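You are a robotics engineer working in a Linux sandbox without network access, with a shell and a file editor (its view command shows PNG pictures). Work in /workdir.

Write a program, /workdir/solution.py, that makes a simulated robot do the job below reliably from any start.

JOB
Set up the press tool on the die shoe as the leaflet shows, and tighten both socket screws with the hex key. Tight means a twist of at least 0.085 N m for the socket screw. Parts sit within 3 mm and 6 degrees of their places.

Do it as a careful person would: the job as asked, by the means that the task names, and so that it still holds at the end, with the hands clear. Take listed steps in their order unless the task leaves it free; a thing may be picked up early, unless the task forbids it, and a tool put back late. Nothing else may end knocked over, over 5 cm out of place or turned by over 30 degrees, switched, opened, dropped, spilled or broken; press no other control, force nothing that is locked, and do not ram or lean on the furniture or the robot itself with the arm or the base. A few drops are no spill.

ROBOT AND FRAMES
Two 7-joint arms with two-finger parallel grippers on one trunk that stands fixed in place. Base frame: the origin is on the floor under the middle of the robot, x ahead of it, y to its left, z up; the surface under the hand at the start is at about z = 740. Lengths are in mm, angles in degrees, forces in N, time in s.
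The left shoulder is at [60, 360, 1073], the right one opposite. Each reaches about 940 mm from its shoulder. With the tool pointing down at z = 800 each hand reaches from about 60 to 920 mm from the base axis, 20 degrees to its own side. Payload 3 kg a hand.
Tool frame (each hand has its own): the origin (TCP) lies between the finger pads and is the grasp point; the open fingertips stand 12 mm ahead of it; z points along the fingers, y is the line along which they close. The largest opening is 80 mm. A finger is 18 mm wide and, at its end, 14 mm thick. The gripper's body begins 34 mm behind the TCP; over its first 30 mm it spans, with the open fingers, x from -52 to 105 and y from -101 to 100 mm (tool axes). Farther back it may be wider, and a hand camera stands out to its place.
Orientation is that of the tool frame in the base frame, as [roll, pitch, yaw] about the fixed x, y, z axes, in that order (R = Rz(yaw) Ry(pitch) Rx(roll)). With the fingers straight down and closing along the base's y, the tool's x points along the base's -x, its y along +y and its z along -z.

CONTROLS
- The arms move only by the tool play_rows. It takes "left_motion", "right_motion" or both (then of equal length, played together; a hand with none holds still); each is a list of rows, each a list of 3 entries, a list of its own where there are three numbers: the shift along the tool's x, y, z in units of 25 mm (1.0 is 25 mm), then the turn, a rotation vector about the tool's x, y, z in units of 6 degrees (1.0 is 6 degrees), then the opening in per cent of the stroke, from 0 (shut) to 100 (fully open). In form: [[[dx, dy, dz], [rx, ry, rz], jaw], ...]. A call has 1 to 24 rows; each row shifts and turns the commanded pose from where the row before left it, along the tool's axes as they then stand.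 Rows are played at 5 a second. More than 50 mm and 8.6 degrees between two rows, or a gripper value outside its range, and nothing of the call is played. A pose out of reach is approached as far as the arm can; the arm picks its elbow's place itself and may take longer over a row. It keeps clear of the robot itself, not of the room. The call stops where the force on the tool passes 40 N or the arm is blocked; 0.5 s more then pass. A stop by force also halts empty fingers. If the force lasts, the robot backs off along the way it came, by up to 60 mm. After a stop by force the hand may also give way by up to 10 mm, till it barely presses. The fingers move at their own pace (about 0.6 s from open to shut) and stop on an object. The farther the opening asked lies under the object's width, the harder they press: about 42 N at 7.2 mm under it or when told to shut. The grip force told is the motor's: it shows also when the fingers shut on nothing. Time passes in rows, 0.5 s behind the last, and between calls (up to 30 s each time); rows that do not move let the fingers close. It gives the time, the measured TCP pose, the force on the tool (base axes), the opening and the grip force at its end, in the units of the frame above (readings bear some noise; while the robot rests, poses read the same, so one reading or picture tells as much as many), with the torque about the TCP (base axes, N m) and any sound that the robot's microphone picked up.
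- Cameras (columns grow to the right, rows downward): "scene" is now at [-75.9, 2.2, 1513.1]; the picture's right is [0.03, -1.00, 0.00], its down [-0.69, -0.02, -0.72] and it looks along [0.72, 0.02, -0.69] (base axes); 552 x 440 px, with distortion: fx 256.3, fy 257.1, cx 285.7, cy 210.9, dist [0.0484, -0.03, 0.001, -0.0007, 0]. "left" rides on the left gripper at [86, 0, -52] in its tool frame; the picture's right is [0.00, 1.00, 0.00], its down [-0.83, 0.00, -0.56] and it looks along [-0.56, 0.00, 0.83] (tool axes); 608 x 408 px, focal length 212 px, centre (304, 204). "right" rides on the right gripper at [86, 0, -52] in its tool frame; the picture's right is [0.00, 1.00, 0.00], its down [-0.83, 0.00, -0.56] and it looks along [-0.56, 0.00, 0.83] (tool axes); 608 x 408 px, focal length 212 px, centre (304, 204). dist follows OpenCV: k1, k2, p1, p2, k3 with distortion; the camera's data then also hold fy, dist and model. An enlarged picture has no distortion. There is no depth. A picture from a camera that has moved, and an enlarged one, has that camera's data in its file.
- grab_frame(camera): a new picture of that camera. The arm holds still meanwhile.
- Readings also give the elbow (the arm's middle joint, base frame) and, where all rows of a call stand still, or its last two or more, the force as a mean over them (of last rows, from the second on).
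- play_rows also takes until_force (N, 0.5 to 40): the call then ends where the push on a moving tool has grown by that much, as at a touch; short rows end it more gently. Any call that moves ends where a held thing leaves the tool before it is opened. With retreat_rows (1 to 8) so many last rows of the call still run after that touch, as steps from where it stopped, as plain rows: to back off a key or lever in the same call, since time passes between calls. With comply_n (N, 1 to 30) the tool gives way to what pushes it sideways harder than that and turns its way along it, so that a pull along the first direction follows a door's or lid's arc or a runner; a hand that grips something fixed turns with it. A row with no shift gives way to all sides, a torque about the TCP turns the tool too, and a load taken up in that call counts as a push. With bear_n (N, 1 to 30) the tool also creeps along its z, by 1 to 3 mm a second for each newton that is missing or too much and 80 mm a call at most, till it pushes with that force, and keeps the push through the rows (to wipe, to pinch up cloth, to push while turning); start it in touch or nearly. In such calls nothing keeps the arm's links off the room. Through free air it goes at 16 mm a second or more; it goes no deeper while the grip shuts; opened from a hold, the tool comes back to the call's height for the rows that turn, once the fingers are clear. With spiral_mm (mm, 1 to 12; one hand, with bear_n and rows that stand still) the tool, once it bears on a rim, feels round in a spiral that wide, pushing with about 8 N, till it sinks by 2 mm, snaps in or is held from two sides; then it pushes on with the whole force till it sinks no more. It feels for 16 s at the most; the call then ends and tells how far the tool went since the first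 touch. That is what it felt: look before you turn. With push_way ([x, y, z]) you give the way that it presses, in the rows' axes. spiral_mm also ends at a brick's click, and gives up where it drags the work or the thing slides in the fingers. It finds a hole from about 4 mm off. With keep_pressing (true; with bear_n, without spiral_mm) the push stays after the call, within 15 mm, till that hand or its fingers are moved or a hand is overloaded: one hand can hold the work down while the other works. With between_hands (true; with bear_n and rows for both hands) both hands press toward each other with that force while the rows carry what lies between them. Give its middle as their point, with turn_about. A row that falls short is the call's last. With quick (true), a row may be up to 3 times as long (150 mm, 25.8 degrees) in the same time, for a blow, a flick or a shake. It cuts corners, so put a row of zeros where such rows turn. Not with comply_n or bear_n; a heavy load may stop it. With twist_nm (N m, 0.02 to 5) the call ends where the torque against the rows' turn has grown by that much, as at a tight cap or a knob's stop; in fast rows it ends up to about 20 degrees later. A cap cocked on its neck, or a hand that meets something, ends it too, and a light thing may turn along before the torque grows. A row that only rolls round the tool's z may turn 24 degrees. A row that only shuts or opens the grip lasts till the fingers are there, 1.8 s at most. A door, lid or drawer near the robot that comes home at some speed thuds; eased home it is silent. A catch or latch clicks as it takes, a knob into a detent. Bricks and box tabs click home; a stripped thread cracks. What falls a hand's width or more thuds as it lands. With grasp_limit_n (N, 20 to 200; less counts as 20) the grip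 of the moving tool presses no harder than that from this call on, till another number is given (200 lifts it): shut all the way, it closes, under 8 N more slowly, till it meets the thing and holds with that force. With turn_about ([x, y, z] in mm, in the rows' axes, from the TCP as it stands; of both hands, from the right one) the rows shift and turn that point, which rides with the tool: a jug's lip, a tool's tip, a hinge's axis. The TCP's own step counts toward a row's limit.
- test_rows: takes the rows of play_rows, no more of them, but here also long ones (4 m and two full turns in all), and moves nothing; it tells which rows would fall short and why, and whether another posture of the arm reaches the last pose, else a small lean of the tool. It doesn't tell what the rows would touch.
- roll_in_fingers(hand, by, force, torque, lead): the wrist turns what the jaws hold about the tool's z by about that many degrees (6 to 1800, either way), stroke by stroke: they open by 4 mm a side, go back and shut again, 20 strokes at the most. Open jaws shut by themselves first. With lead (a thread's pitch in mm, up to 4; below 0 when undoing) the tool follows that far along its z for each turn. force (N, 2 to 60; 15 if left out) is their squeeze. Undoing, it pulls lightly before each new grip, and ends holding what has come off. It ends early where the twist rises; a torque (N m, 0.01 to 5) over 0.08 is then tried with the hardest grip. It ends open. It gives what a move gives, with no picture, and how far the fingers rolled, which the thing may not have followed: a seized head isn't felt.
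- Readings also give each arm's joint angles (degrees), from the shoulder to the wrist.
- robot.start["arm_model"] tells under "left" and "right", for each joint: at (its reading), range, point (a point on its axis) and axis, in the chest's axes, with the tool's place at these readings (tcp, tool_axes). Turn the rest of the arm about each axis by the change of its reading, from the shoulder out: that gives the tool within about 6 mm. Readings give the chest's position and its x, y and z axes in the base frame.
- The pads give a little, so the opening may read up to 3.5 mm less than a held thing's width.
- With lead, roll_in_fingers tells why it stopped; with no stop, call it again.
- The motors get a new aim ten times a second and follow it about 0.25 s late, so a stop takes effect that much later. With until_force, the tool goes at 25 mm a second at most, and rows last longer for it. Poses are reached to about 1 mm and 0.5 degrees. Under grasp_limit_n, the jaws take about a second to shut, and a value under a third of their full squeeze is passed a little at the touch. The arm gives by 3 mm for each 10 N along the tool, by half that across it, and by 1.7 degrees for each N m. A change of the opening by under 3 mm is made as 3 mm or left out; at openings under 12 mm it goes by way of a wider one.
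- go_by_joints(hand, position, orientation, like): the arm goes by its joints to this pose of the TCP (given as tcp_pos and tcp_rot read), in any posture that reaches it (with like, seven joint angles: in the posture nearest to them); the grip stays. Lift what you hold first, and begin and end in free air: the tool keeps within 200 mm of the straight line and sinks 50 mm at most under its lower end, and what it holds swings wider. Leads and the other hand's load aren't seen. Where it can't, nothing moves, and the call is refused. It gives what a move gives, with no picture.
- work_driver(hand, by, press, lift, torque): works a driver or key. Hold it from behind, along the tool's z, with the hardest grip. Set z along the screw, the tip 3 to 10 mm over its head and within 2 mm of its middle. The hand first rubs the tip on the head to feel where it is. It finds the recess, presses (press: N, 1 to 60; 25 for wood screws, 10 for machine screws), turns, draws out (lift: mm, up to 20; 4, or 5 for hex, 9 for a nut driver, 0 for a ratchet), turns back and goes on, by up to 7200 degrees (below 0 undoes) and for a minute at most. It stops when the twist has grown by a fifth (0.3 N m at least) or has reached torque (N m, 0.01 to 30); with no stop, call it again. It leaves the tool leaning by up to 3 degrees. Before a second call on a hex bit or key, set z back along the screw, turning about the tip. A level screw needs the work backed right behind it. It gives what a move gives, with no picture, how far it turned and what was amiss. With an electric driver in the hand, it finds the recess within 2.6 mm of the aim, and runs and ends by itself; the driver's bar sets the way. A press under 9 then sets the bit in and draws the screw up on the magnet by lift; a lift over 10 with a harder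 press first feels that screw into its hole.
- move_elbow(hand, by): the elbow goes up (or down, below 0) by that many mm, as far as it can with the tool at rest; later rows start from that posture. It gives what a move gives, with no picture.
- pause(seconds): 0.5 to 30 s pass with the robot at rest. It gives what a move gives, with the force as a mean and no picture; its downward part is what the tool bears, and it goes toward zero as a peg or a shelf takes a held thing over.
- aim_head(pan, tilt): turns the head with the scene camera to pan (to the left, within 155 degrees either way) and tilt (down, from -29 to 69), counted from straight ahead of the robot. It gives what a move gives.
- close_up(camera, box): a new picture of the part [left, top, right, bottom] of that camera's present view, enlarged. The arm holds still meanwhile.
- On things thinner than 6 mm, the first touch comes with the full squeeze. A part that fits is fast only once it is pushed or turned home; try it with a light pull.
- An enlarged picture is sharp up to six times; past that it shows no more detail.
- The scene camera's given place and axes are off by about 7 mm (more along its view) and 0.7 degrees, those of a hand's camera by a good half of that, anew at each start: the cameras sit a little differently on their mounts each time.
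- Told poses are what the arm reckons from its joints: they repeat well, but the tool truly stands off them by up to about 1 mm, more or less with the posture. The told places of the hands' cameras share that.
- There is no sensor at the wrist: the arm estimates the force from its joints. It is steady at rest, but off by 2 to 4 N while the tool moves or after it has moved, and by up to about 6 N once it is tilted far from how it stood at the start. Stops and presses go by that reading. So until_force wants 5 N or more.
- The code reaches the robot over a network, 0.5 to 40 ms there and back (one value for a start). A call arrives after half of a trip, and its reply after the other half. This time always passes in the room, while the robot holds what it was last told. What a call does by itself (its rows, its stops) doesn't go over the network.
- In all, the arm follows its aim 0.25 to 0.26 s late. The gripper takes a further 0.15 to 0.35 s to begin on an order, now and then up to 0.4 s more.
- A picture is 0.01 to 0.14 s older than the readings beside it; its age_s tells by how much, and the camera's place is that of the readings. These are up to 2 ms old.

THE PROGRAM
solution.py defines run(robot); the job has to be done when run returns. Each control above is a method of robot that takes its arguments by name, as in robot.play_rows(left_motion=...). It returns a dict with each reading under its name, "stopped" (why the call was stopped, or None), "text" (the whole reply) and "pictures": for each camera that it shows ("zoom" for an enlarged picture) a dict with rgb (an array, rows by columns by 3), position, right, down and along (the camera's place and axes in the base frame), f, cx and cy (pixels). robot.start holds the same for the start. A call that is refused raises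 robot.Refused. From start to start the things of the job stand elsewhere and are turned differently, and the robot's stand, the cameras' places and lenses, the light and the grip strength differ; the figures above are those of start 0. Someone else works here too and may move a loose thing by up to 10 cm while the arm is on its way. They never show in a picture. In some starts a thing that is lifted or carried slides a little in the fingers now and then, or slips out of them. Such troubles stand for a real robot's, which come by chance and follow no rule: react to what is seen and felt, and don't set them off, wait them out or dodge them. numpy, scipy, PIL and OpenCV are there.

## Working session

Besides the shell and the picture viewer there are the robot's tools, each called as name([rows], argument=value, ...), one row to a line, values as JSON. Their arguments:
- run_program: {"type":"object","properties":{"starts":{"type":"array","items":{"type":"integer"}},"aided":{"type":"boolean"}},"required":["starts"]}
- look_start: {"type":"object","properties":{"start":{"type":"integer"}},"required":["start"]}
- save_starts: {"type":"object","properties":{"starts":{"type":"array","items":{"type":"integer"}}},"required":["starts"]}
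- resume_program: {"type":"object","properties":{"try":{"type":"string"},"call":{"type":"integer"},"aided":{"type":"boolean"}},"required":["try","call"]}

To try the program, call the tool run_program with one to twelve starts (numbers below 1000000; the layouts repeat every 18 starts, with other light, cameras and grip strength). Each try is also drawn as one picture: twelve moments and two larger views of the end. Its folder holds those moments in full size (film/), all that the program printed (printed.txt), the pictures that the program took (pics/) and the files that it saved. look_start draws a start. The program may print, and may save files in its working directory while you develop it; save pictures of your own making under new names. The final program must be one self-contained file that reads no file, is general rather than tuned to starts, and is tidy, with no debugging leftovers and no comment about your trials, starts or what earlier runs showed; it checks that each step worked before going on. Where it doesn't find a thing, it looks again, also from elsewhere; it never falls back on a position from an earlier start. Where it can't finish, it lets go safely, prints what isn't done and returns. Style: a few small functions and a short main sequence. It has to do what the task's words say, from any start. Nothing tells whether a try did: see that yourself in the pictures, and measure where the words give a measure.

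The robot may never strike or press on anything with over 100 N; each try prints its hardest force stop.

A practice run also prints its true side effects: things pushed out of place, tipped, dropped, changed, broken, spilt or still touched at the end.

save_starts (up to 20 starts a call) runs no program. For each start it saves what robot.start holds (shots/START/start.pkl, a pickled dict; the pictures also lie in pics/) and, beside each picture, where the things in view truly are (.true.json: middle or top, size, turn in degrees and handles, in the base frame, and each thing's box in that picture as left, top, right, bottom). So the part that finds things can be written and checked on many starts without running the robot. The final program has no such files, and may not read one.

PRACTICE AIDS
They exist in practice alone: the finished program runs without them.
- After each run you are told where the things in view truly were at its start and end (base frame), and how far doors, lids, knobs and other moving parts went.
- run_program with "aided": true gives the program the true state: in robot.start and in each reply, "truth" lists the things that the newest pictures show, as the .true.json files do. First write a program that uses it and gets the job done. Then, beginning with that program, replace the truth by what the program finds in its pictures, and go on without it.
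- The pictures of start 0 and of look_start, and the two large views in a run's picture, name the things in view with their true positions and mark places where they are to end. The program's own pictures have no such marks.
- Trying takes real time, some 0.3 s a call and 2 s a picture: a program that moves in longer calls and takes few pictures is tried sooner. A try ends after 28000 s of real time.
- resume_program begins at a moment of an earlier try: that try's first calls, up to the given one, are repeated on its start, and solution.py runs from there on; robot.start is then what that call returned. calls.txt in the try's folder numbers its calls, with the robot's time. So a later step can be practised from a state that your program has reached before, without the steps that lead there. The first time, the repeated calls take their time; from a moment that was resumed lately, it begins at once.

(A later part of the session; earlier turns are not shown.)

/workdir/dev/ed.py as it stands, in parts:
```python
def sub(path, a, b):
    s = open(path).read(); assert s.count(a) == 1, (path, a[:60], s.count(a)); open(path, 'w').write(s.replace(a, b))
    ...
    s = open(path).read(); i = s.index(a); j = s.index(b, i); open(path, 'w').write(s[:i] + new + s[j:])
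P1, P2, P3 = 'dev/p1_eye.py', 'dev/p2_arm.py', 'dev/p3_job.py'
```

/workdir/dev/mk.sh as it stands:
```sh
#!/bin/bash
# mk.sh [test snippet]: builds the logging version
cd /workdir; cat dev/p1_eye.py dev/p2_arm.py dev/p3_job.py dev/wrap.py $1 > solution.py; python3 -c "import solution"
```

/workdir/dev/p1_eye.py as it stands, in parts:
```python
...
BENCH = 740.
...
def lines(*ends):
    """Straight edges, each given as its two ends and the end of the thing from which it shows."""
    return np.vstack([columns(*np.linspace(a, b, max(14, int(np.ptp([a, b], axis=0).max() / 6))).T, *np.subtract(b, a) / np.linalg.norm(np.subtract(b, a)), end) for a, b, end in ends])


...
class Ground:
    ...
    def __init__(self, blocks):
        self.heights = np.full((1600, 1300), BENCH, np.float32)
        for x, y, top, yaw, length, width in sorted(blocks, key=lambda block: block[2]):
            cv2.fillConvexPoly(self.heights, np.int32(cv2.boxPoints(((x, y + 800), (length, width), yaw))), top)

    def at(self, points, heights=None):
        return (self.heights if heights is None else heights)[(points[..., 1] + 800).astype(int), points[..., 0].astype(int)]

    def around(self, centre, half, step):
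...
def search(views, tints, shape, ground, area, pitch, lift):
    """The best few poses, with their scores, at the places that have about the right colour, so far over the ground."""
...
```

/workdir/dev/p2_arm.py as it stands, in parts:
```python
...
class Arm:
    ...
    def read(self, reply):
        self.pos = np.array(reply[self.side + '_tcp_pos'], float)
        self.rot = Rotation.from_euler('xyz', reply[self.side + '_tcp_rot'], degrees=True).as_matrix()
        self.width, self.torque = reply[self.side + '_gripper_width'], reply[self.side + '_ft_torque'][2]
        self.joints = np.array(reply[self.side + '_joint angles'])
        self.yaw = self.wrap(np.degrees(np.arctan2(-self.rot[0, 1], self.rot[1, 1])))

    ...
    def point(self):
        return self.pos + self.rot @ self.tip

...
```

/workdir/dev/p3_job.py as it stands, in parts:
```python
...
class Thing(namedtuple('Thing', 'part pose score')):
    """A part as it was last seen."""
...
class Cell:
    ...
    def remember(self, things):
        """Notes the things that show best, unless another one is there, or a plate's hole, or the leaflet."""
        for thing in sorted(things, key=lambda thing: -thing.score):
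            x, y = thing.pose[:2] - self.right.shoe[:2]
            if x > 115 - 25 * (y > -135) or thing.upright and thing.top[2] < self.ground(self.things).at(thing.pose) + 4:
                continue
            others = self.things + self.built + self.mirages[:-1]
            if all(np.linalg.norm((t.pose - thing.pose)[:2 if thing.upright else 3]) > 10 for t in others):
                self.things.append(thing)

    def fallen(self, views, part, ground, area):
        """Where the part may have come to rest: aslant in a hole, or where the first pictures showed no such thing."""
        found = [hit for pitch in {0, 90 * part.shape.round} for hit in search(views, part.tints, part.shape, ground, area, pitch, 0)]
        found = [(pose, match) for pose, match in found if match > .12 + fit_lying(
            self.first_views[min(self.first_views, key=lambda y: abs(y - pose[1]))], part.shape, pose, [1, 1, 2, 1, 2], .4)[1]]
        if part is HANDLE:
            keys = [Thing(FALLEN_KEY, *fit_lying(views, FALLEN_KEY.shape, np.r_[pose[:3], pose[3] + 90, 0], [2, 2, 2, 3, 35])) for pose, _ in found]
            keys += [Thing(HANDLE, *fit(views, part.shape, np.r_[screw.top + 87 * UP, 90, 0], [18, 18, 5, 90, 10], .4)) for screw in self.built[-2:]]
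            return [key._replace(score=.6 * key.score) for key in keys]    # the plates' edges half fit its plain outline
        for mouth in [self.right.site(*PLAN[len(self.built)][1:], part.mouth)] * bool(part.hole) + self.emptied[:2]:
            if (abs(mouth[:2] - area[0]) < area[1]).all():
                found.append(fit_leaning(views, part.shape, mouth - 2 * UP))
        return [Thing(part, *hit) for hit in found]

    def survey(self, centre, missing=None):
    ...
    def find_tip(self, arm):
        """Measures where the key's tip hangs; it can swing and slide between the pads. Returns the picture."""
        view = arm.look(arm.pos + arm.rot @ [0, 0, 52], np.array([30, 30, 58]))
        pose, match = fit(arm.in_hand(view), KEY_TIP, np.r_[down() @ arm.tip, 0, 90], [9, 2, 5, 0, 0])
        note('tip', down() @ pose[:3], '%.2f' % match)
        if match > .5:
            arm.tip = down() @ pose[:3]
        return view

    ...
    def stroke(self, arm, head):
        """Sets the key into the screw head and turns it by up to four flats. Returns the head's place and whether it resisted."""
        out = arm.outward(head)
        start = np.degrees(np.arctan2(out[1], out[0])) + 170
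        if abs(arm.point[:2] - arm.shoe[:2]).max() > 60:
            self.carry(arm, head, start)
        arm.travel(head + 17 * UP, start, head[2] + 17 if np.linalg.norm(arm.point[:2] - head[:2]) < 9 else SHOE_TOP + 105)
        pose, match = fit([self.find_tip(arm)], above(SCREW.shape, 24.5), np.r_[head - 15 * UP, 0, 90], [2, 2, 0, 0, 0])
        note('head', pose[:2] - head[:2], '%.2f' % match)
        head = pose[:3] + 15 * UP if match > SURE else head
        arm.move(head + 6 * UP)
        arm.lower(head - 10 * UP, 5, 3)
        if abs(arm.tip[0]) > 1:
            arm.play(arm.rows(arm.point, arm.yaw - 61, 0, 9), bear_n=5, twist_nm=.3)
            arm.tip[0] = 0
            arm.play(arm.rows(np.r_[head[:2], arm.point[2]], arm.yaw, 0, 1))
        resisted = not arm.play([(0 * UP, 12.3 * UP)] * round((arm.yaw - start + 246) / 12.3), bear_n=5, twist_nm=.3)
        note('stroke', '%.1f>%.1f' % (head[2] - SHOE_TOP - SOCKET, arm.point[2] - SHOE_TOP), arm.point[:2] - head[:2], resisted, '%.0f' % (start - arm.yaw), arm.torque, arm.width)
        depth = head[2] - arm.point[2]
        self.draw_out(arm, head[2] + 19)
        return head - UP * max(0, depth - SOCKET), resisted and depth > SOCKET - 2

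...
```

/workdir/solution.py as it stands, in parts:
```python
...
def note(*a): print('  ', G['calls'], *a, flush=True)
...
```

```bash
cd /workdir; awk '{n=($1=="==")?$2:$1; if (n ~ /^[0-9]+$/) c=n+0; if (c>=973 && c<=1122) print}' runs/048_start108/log.txt | grep -v " q \|carry\|grasps" | sed 's/  */ /g' | cut -c1-130; grep STOP runs/048_start10[78]/log.txt | cut -c1-170
```

```text
 973 placed [-0.08 0.99 -0.12 0. 0. ] 0.56
== 973 t 2473.5 ('large punch', 0, 0)
 979 inspect [ 611. -207.83 770.66 0. 90. ] [('large punch', [611.2, -207.5, 770.4, 0.0, 90.0], 0.45)]
 979 grasp right [ 611.24 -207.53 800.42] 90 32
 981 short 0.5
 986 TRUE in hand large punch [-0.6 0.6 29.6] 1 w 16.9
 988 TRUE in hand large punch [ 0.4 0.6 29.5] 0 w 16.9
 988 in hand [ 0. 0.49 56.38] [-0. 0. 56.38] [ 0. 90.] 0.43
 988 hole [0.27 0.4 0.4 ] 0.47
 991 tap [0. 0.] [ 0.59 -0.54 -1.58]
 994 TRUE in hand large punch [ 0.5 0.7 29.6] 1 w 16.9
 996 TRUE in hand large punch [-0.2 0.1 29.1] 1 w 16.9
 996 in hand [-3.77 0.7 54.8 ] [ 0. 0. 54.8] [ 0. 90.] 0.50
 996 hole [ 0.82 0.27 -0.22] 0.48
 999 tap [0. 0.] [ 0.44 -0.53 0.92]
 1002 tap [1. 0.] [ 0.14 -0.73 0.62]
 1005 tap [-1. 0.] [0.04 0.97 0.72]
 1008 tap [0. 0.8] [-0.86 0.87 0.52]
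 1011 tap [ 0. -0.8] [ 0.82 -0.13 0.62]
 1014 tap [2. 0.] [ 0.44 -2.04 0.64]
 1017 tap [-2. 0.] [1.02 1.97 0.52]
 1020 tap [1.2 0.9] [-0.36 -1.44 0.63]
 1023 tap [-1.2 -0.9] [1.34 0.99 0.6 ]
 1026 tap [ 1.2 -0.9] [ 1.66 -0.94 0.53]
 1029 tap [-1.2 0.9] [-1.34 1.86 0.13]
 1032 TRUE in hand large punch [ 1.9 0.6 29.2] 5 w 16.9
 1034 TRUE in hand large punch [ 1.7 0.5 28.6] 5 w 16.9
 1034 in hand [-0.94 0.6 54.93] [-3.77 0. 54.93] [ 0. 90.] 0.52
 1034 hole [0.51 0.54 0.08] 0.27
 1037 tap [0. 0.] [-0.04 0.1 -0.33]
 1040 tap [1. 0.] [-0.15 -0.4 -0.33]
 1043 tap [-1. 0.] [ 0.73 0.8 -0.42]
 1046 tap [0. 0.8] [-0.35 0.3 -0.33]
 1049 tap [ 0. -0.8] [ 1.55 -0. -0.43]
 1052 tap [2. 0.] [ 0.45 -1.2 -0.32]
 1055 tap [-2. 0.] [-0.33 2.29 -0.62]
 1058 tap [1.2 0.9] [-0.85 -0.8 -0.43]
 1061 tap [-1.2 -0.9] [ 1.45 1.9 -0.73]
 1064 tap [ 1.2 -0.9] [ 0.47 -0.78 -0.83]
 1067 tap [-1.2 0.9] [-0.65 1. -0.83]
large punch: the large punch does not go in; looking again
 1078 placed [-1.78 -1.75 45.75 0. 0. ] 0.13
 1086 survey [553.7 29.73 791. ] [([553.0, 23.0, 766.0, 0.0, 90.0], 0.45)] 9
 1086 TRUTH {(553.0, 23.0, 766.0, -90.0, 0)}
 1093 inspect [553.09 23.2 765.93 0. 90. ] [('large punch', [552.9, 23.1, 766.8, 0.0, 90.0], 0.48)]
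 1093 grasp left [552.89 23.08 796.84] 270 32
 1095 short -0.6
 1100 TRUE in hand large punch [ 1.2 0.4 30. ] 2 w 16.9
 1102 TRUE in hand large punch [ 1.9 1. 30.3] 1 w 16.9
 1102 in hand [ 0. 0.56 55.35] [ 0. 0. 55.35] [ 0. 90.] 0.64
 1102 hole [0.03 0.65 0.16] 0.47
 1105 tap [0. 0.] [ 0.32 0.29 -0.01]
 1108 TRUE in hand large punch [ 1.2 0.1 30.3] 1 w 16.9
 1110 TRUE in hand large punch [ 1.6 0.6 30.9] 1 w 16.9
 1110 in hand [ 1.29 -0.15 55.34] [ 0. 0. 55.34] [ 0. 90.] 0.73
 1110 hole [0.05 1.12 1.24] 0.50
 1113 tap [0. 0.] [ 0.3 0.52 -10.38]
 1115 end [ 0.8 -0.18 -43.08] 2.2
 1122 placed [0.25 0.02 0.05 0. 0. ] 0.48
== 1122 t 2689.9 ('shank plate', 0, 0)
runs/048_start107/log.txt:   110 STOP stopped in row 3 (left hand): the force on the tool passed its limit at 40 N (the readings are from after the stop); the commanded p
runs/048_start108/log.txt:   107 STOP stopped in row 5 (right hand): the held thing left the tool; the commanded pose is now the measured one 
runs/048_start108/log.txt:   191 STOP stopped in row 5 (right hand): the force on the tool passed its limit at 40 N (the readings are from after the stop); the commanded 
runs/048_start108/log.txt:   319 STOP stopped in row 3 (right hand): the held thing left the tool; the commanded pose is now the measured one 
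runs/048_start108/log.txt:   1157 STOP stopped in row 3 (right hand): the held thing left the tool; the commanded pose is now the measured one 
```

```bash
cd /workdir; grep -B3 -A3 "passed its limit" runs/048_start10[78]/log.txt | sed 's/  */ /g' | cut -c19-140; sed -n '108,112p' runs/048_start107/calls.txt | cut -c1-200
```

```text
log.txt- 96 tap [0. 0.] [-0.25 0.12 -5.88]
log.txt- 98 end [ 0.15 -0.08 -8.58] 6.8
log.txt- 105 placed [-0.25 -0.82 6.84 0. 0. ] 0.50
log.txt: 110 STOP stopped in row 3 (left hand): the force on the tool passed its limit at 40 N (the readings are from afte
log.txt- 110 press [-0.4 0.46 -6.74]
log.txt- 117 placed [-0.34 -0.4 0.7 0. 0. ] 0.70
log.txt-== 117 t 230.6 ('small die button', 0, -26)

log.txt- 182 q right [45.1, 52.1, -16.4, 67.0, 14.4, 63.6, -62.3] [686.3, 70.4, 892.3]
log.txt- 187 placed [0. 0.39 6.56 0. 0. ] 0.60
log.txt- 189 q right [43.9, 60.6, -14.6, 66.3, 16.0, 55.0, -62.7] [687.0, 70.8, 796.0]
log.txt: 191 STOP stopped in row 5 (right hand): the force on the tool passed its limit at 40 N (the readings are from aft
log.txt- 192 press [-0.64 -0.02 -6.86]
log.txt- 196 q right [59.9, 43.9, -31.7, 89.4, 26.5, 54.3, 20.0] [637.9, 35.8, 881.7]
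log.txt- 199 placed [-0.11 0.11 0.38 0. 0. ] 0.53
108 219.2 s play_rows
109 221.1 s play_rows
110 222.0 s play_rows
111 223.1 s play_rows
112 224.7 s play_rows
```

```bash
cd /workdir; python3 - <<'EOF'
exec(open('dev/ed.py').read())
sub(P3, '''        return [Thing(part, *hit) for hit in found]
''', '''        return [Thing(part, pose, match) for pose, match in found if pose[4] == 90 or abs(pose[4]) < 83]
''')
sub(P3, '''            others = self.things + self.built + self.mirages[:-1]
''', '''            others = self.things + self.built + [t for t in self.mirages[:-1] if t.upright == thing.upright]
''')
sub(P3, "[9, 2, 5, 0, 0])", "[14, 2, 5, 0, 0])")
sub(P3, '''        depth = head[2] - arm.point[2]
''', '''        depth = (head[2] - arm.point[2]) * (np.linalg.norm((head - arm.point)[:2]) < 3)
''')
sub(P1, '''        return (self.heights if heights is None else heights)[(points[..., 1] + 800).astype(int), points[..., 0].astype(int)]
''', '''        column, row = ((points[..., i] + 800 * i).astype(int).clip(0, 1299) for i in (0, 1))
        return (self.heights if heights is None else heights)[row, column]
''')
sub(P1, "row = ((points[..., i] + 800 * i).astype(int).clip(0, 1299)", "row = ((points[..., i] + 800 * i).astype(int).clip(0, 1599)")
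sub(P1, "np.full((1600, 1300), BENCH", "np.full((1600, 1600), BENCH")
EOF
cat > dev/final.py <<'EOF'
"""Builds the tidy solution.py: the three parts without the note() lines."""
import re, ast
src = ''.join(open(f'/workdir/dev/{p}').read() for p in ('p1_eye.py', 'p2_arm.py', 'p3_job.py'))
src = re.sub(r'(?m)^ *note\(.*\)\n', '', src)
assert 'note(' not in src
ast.parse(src)
open('/workdir/solution.py', 'w').write(src)
print(len(src.splitlines()), 'lines, widest', max(map(len, src.splitlines())))
EOF
python3 dev/final.py; python3 -m pyflakes solution.py 2>&1 | head; grep -n "fit_leaning" -A3 dev/p3_job.py | head; cat dev/t0.py | head -5; ls dev/t*.py; wc -c dev/t0.py
```

```text
1089 lines, widest 184
python3.13: No module named pyflakes
109:                found.append(fit_leaning(views, part.shape, mouth - 2 * UP))
110-        return [Thing(part, pose, match) for pose, match in found if pose[4] == 90 or abs(pose[4]) < 83]
111-
112-    def survey(self, centre, missing=None):
# ==== drop harness
import zlib
D = dict(left=0, n=None, rng=None, cap=10**9, name='')
_take, _play, _survey = Cell.take, Arm.play, Cell.survey
def take(c, arm, thing, grasps):
dev/t0.py
dev/t1.py
dev/t10.py
dev/t11.py
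dev/t12.py
dev/t13.py
dev/t14.py
dev/t15.py
dev/t16.py
dev/t17.py
dev/t18.py
dev/t19.py
dev/t2.py
dev/t20.py
dev/t21.py
dev/t22.py
dev/t23.py
dev/t3.py
dev/t4.py
dev/t5.py
dev/t6.py
dev/t7.py
dev/t8.py
dev/t9.py
1868 dev/t0.py
```

```bash
cd /workdir; mkdir -p dev/bak/c10; cp dev/p?_*.py dev/bak/c10/; dev/mk.sh dev/t0.py; grep -n "abs(pose\[4\]) < 83\|14, 2, 5\|1599\|t.upright == " solution.py | cut -c1-120
```

```text
219:        column, row = ((points[..., i] + 800 * i).astype(int).clip(0, 1599) for i in (0, 1))
605:            others = self.things + self.built + [t for t in self.mirages[:-1] if t.upright == thing.upright]
621:        return [Thing(part, pose, match) for pose, match in found if pose[4] == 90 or abs(pose[4]) < 83]
1019:        pose, match = fit(arm.in_hand(view), KEY_TIP, np.r_[down() @ arm.tip, 0, 90], [14, 2, 5, 0, 0])
```

run_program(starts=[202,203,205,207], aided=true)

```text
start 202: the program ran to its end; ended at 1767 s after 945 calls; force stops 1, the hardest at 40 N; side effects: none; picture: runs/053_start202/film.png
truly, at the start (base frame, mm): large die button middle [444.0, -333.0, 778.0], turned -13.0 degrees; large punch middle [511.0, -358.0, 771.0], turned -90.0 degrees; small die button middle [584.0, -241.0, 778.0], turned 180.0 degrees; small punch middle [511.0, -248.0, 771.0], turned -90.0 degrees; small die button middle [550.0, -386.0, 778.0], turned -50.0 degrees; small punch middle [511.0, -303.0, 771.0], turned -90.0 degrees; guide pillar middle [667.0, -303.0, 800.0], turned -90.0 degrees; gauge pin middle [433.0, -413.0, 764.0], turned -90.0 degrees; die spring middle [630.0, -267.0, 781.0], turned 94.0 degrees; guide pillar middle [667.0, -358.0, 800.0], turned -90.0 degrees; gauge pin middle [511.0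, -413.0, 764.0], turned -90.0 degrees; die spring middle [622.0, -361.0, 781.0], turned 95.0 degrees; stripper plate middle [553.0, 160.0, 764.0], turned -90.0 degrees; punch plate middle [468.0, 160.0, 767.0], turned -90.0 degrees; shank plate middle [638.0, 160.0, 778.0], turned -90.0 degrees; socket screw middle [589.0, -358.0, 766.0], turned -90.0 degrees
truly, at the end (base frame, mm): large die button middle [588.0, -80.0, 766.0], turned -14.0 degrees; large punch middle [588.0, -79.0, 806.0], turned -78.0 degrees; small die button middle [588.0, -54.0, 766.0], turned -179.0 degrees; small punch middle [587.0, -106.0, 806.0], turned -104.0 degrees; small die button middle [588.0, -106.0, 766.0], turned -72.0 degrees; small punch middle [588.0, -54.0, 806.0], turned -85.0 degrees; guide pillar middle [587.0, -138.0, 800.0], turned -101.0 degrees; die spring middle [589.0, -22.0, 798.0], turned 89.0 degrees; guide pillar middle [589.0, -22.0, 800.0], turned -101.0 degrees; gauge pin middle [628.0, -125.0, 773.0], turned -180.0 degrees; die spring middle [587.0, -137.0, 798.0], turned 93.0 degrees; stripper plate middle [588.0, -79.0, 780.0], turned -91.0 degrees; punch plate middle [588.0, -80.0, 818.0], turned -92.0 degrees; shank plate middle [588.0, -79.0, 848.0], turned -92.0 degrees; socket screw middle [586.0, -121.0, 830.0], turned -167.0 degrees; socket screw middle [589.0, -39.0, 830.0], turned 157.0 degrees
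guide pillar: it slipped out of the fingers; looking again
stripper plate: it slipped out of the fingers; looking again
stripper plate: it slipped out of the fingers; looking again
stripper plate: the fingers meet something beside the stripper plate; looking again
small punch: it slipped out of the fingers; looking again
The press tool is set up and both screws are tight.
END 945 1767.2 {'play_rows': 3124, 'close_up': 113, 'go_by_joints': 7} 3405

start 203: the program ran to its end; ended at 1147 s after 677 calls; force stops 0; side effects: none; picture: runs/053_start203/film.png
truly, at the start (base frame, mm): large die button middle [716.0, -261.0, 778.0], turned 93.0 degrees; large punch middle [611.0, -308.0, 771.0], turned -90.0 degrees; small die button middle [646.0, -355.0, 778.0], turned 31.0 degrees; small punch middle [611.0, -198.0, 771.0], turned -90.0 degrees; small die button middle [565.0, -236.0, 778.0], turned 45.0 degrees; small punch middle [611.0, -253.0, 771.0], turned -90.0 degrees; guide pillar middle [767.0, -253.0, 800.0], turned -90.0 degrees; gauge pin middle [533.0, -363.0, 764.0], turned -90.0 degrees; die spring middle [755.0, -209.0, 781.0], turned -129.0 degrees; guide pillar middle [767.0, -308.0, 800.0], turned -90.0 degrees; gauge pin middle [611.0, -363.0, 764.0], turned -90.0 degrees; die spring middle [663.0, -207.0, 781.0], turned 84.0 degrees; stripper plate middle [653.0, 210.0, 764.0], turned -90.0 degrees; punch plate middle [568.0, 210.0, 767.0], turned -90.0 degrees; shank plate middle [738.0, 210.0, 778.0], turned -90.0 degrees; socket screw middle [689.0, -308.0, 766.0], turned -90.0 degrees
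truly, at the end (base frame, mm): large die button middle [688.0, -30.0, 766.0], turned 16.0 degrees; large punch middle [689.0, -31.0, 806.0], turned -106.0 degrees; small die button middle [688.0, -4.0, 766.0], turned 10.0 degrees; small punch middle [689.0, -56.0, 809.0], turned -89.0 degrees; small die button middle [688.0, -56.0, 766.0], turned 45.0 degrees; small punch middle [689.0, -4.0, 806.0], turned -105.0 degrees; guide pillar middle [688.0, 27.0, 800.0], turned -64.0 degrees; gauge pin middle [728.0, -75.0, 773.0], turned -180.0 degrees; die spring middle [689.0, -88.0, 798.0], turned -129.0 degrees; guide pillar middle [689.0, -88.0, 800.0], turned -89.0 degrees; gauge pin middle [728.0, 15.0, 773.0], turned -179.0 degrees; die spring middle [688.0, 28.0, 798.0], turned 80.0 degrees; stripper plate middle [688.0, -30.0, 780.0], turned -90.0 degrees; punch plate middle [689.0, -30.0, 818.0], turned -90.0 degrees; shank plate middle [689.0, -30.0, 850.0], turned -90.0 degrees; socket screw middle [689.0, -308.0, 766.0], turned -90.0 degrees
guide pillar: it slipped out of the fingers; looking again
large punch: it slipped out of the fingers; looking again
Not finished, the shank plate does not go home. Not fitted: ['shank plate', 'socket screw', 'socket screw']; screws not tight.
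END 677 1146.6 {'play_rows': 949, 'close_up': 100, 'go_by_joints': 1} 1170

start 205: the program ran to its end; ended at 1531 s after 882 calls; force stops 0; side effects: none; picture: runs/053_start205/film.png
truly, at the start (base frame, mm): large die button middle [768.0, -167.0, 778.0], turned -31.0 degrees; large punch middle [661.0, -258.0, 771.0], turned -90.0 degrees; small die button middle [699.0, -179.0, 778.0], turned -143.0 degrees; small punch middle [661.0, -148.0, 771.0], turned -90.0 degrees; small die button middle [587.0, -152.0, 778.0], turned -56.0 degrees; small punch middle [661.0, -203.0, 771.0], turned -90.0 degrees; guide pillar middle [817.0, -203.0, 800.0], turned -90.0 degrees; gauge pin middle [583.0, -313.0, 764.0], turned -90.0 degrees; die spring middle [775.0, -269.0, 781.0], turned 18.0 degrees; guide pillar middle [817.0, -258.0, 800.0], turned -90.0 degrees; gauge pin middle [661.0, -313.0, 764.0], turned -90.0 degrees; die spring middle [845.0, -130.0, 781.0], turned -32.0 degrees; stripper plate middle [703.0, 260.0, 764.0], turned -90.0 degrees; punch plate middle [618.0, 260.0, 767.0], turned -90.0 degrees; shank plate middle [788.0, 260.0, 778.0], turned -90.0 degrees; socket screw middle [739.0, -258.0, 766.0], turned -90.0 degrees
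truly, at the end (base frame, mm): large die button middle [738.0, 20.0, 766.0], turned -36.0 degrees; large punch middle [738.0, 20.0, 806.0], turned -86.0 degrees; small die button middle [738.0, -6.0, 766.0], turned -143.0 degrees; small punch middle [737.0, -6.0, 806.0], turned -80.0 degrees; small die button middle [738.0, 46.0, 766.0], turned -56.0 degrees; small punch middle [739.0, 46.0, 806.0], turned -78.0 degrees; guide pillar middle [737.0, -38.0, 800.0], turned -101.0 degrees; die spring middle [739.0, 79.0, 798.0], turned 23.0 degrees; guide pillar middle [738.0, 78.0, 800.0], turned -80.0 degrees; gauge pin middle [778.0, -25.0, 773.0], turned -180.0 degrees; die spring middle [737.0, -38.0, 798.0], turned 57.0 degrees; stripper plate middle [738.0, 20.0, 780.0], turned -90.0 degrees; punch plate middle [738.0, 20.0, 818.0], turned -91.0 degrees; shank plate middle [737.0, 21.0, 848.0], turned -91.0 degrees; socket screw middle [737.0, -21.0, 830.0], turned -91.0 degrees; socket screw middle [739.0, 61.0, 830.0], turned 82.0 degrees
The press tool is set up and both screws are tight.
END 882 1530.9 {'play_rows': 3069, 'close_up': 116, 'go_by_joints': 1} 3253

start 207: the program ran to its end; ended at 1348 s after 766 calls; force stops 0; side effects: none; picture: runs/053_start207/film.png
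truly, at the start (base frame, mm): large die button middle [469.0, -263.0, 778.0], turned 179.0 degrees; large punch middle [561.0, -358.0, 771.0], turned -90.0 degrees; small die button middle [657.0, -259.0, 778.0], turned 126.0 degrees; small punch middle [561.0, -248.0, 771.0], turned -90.0 degrees; small die button middle [515.0, -280.0, 778.0], turned -20.0 degrees; small punch middle [561.0, -303.0, 771.0], turned -90.0 degrees; guide pillar middle [717.0, -303.0, 800.0], turned -90.0 degrees; gauge pin middle [483.0, -413.0, 764.0], turned -90.0 degrees; die spring middle [657.0, -298.0, 781.0], turned -169.0 degrees; guide pillar middle [717.0, -358.0, 800.0], turned -90.0 degrees; gauge pin middle [561.0, -413.0, 764.0], turned -90.0 degrees; die spring middle [499.0, -367.0, 781.0], turned -168.0 degrees; stripper plate middle [603.0, 160.0, 764.0], turned -90.0 degrees; punch plate middle [518.0, 160.0, 767.0], turned -90.0 degrees; shank plate middle [688.0, 160.0, 778.0], turned -90.0 degrees; socket screw middle [639.0, -358.0, 766.0], turned -90.0 degrees
truly, at the end (base frame, mm): large die button middle [638.0, -80.0, 766.0], turned 179.0 degrees; large punch middle [638.0, -79.0, 806.0], turned -91.0 degrees; small die button middle [638.0, -106.0, 766.0], turned 126.0 degrees; small punch middle [638.0, -105.0, 806.0], turned -92.0 degrees; small die button middle [638.0, -54.0, 766.0], turned -15.0 degrees; small punch middle [639.0, -54.0, 806.0], turned -91.0 degrees; guide pillar middle [637.0, -138.0, 800.0], turned -91.0 degrees; die spring middle [639.0, -22.0, 798.0], turned -170.0 degrees; guide pillar middle [639.0, -22.0, 800.0], turned -89.0 degrees; gauge pin middle [678.0, -125.0, 773.0], turned 180.0 degrees; die spring middle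 [638.0, -138.0, 798.0], turned -169.0 degrees; stripper plate middle [638.0, -80.0, 780.0], turned -91.0 degrees; punch plate middle [638.0, -80.0, 818.0], turned -91.0 degrees; shank plate middle [638.0, -80.0, 848.0], turned -91.0 degrees; socket screw middle [638.0, -121.0, 830.0], turned -129.0 degrees; socket screw middle [639.0, -39.0, 830.0], turned 139.0 degrees
The press tool is set up and both screws are tight.
END 766 1347.9 {'play_rows': 2275, 'close_up': 100, 'go_by_joints': 2} 2439
```

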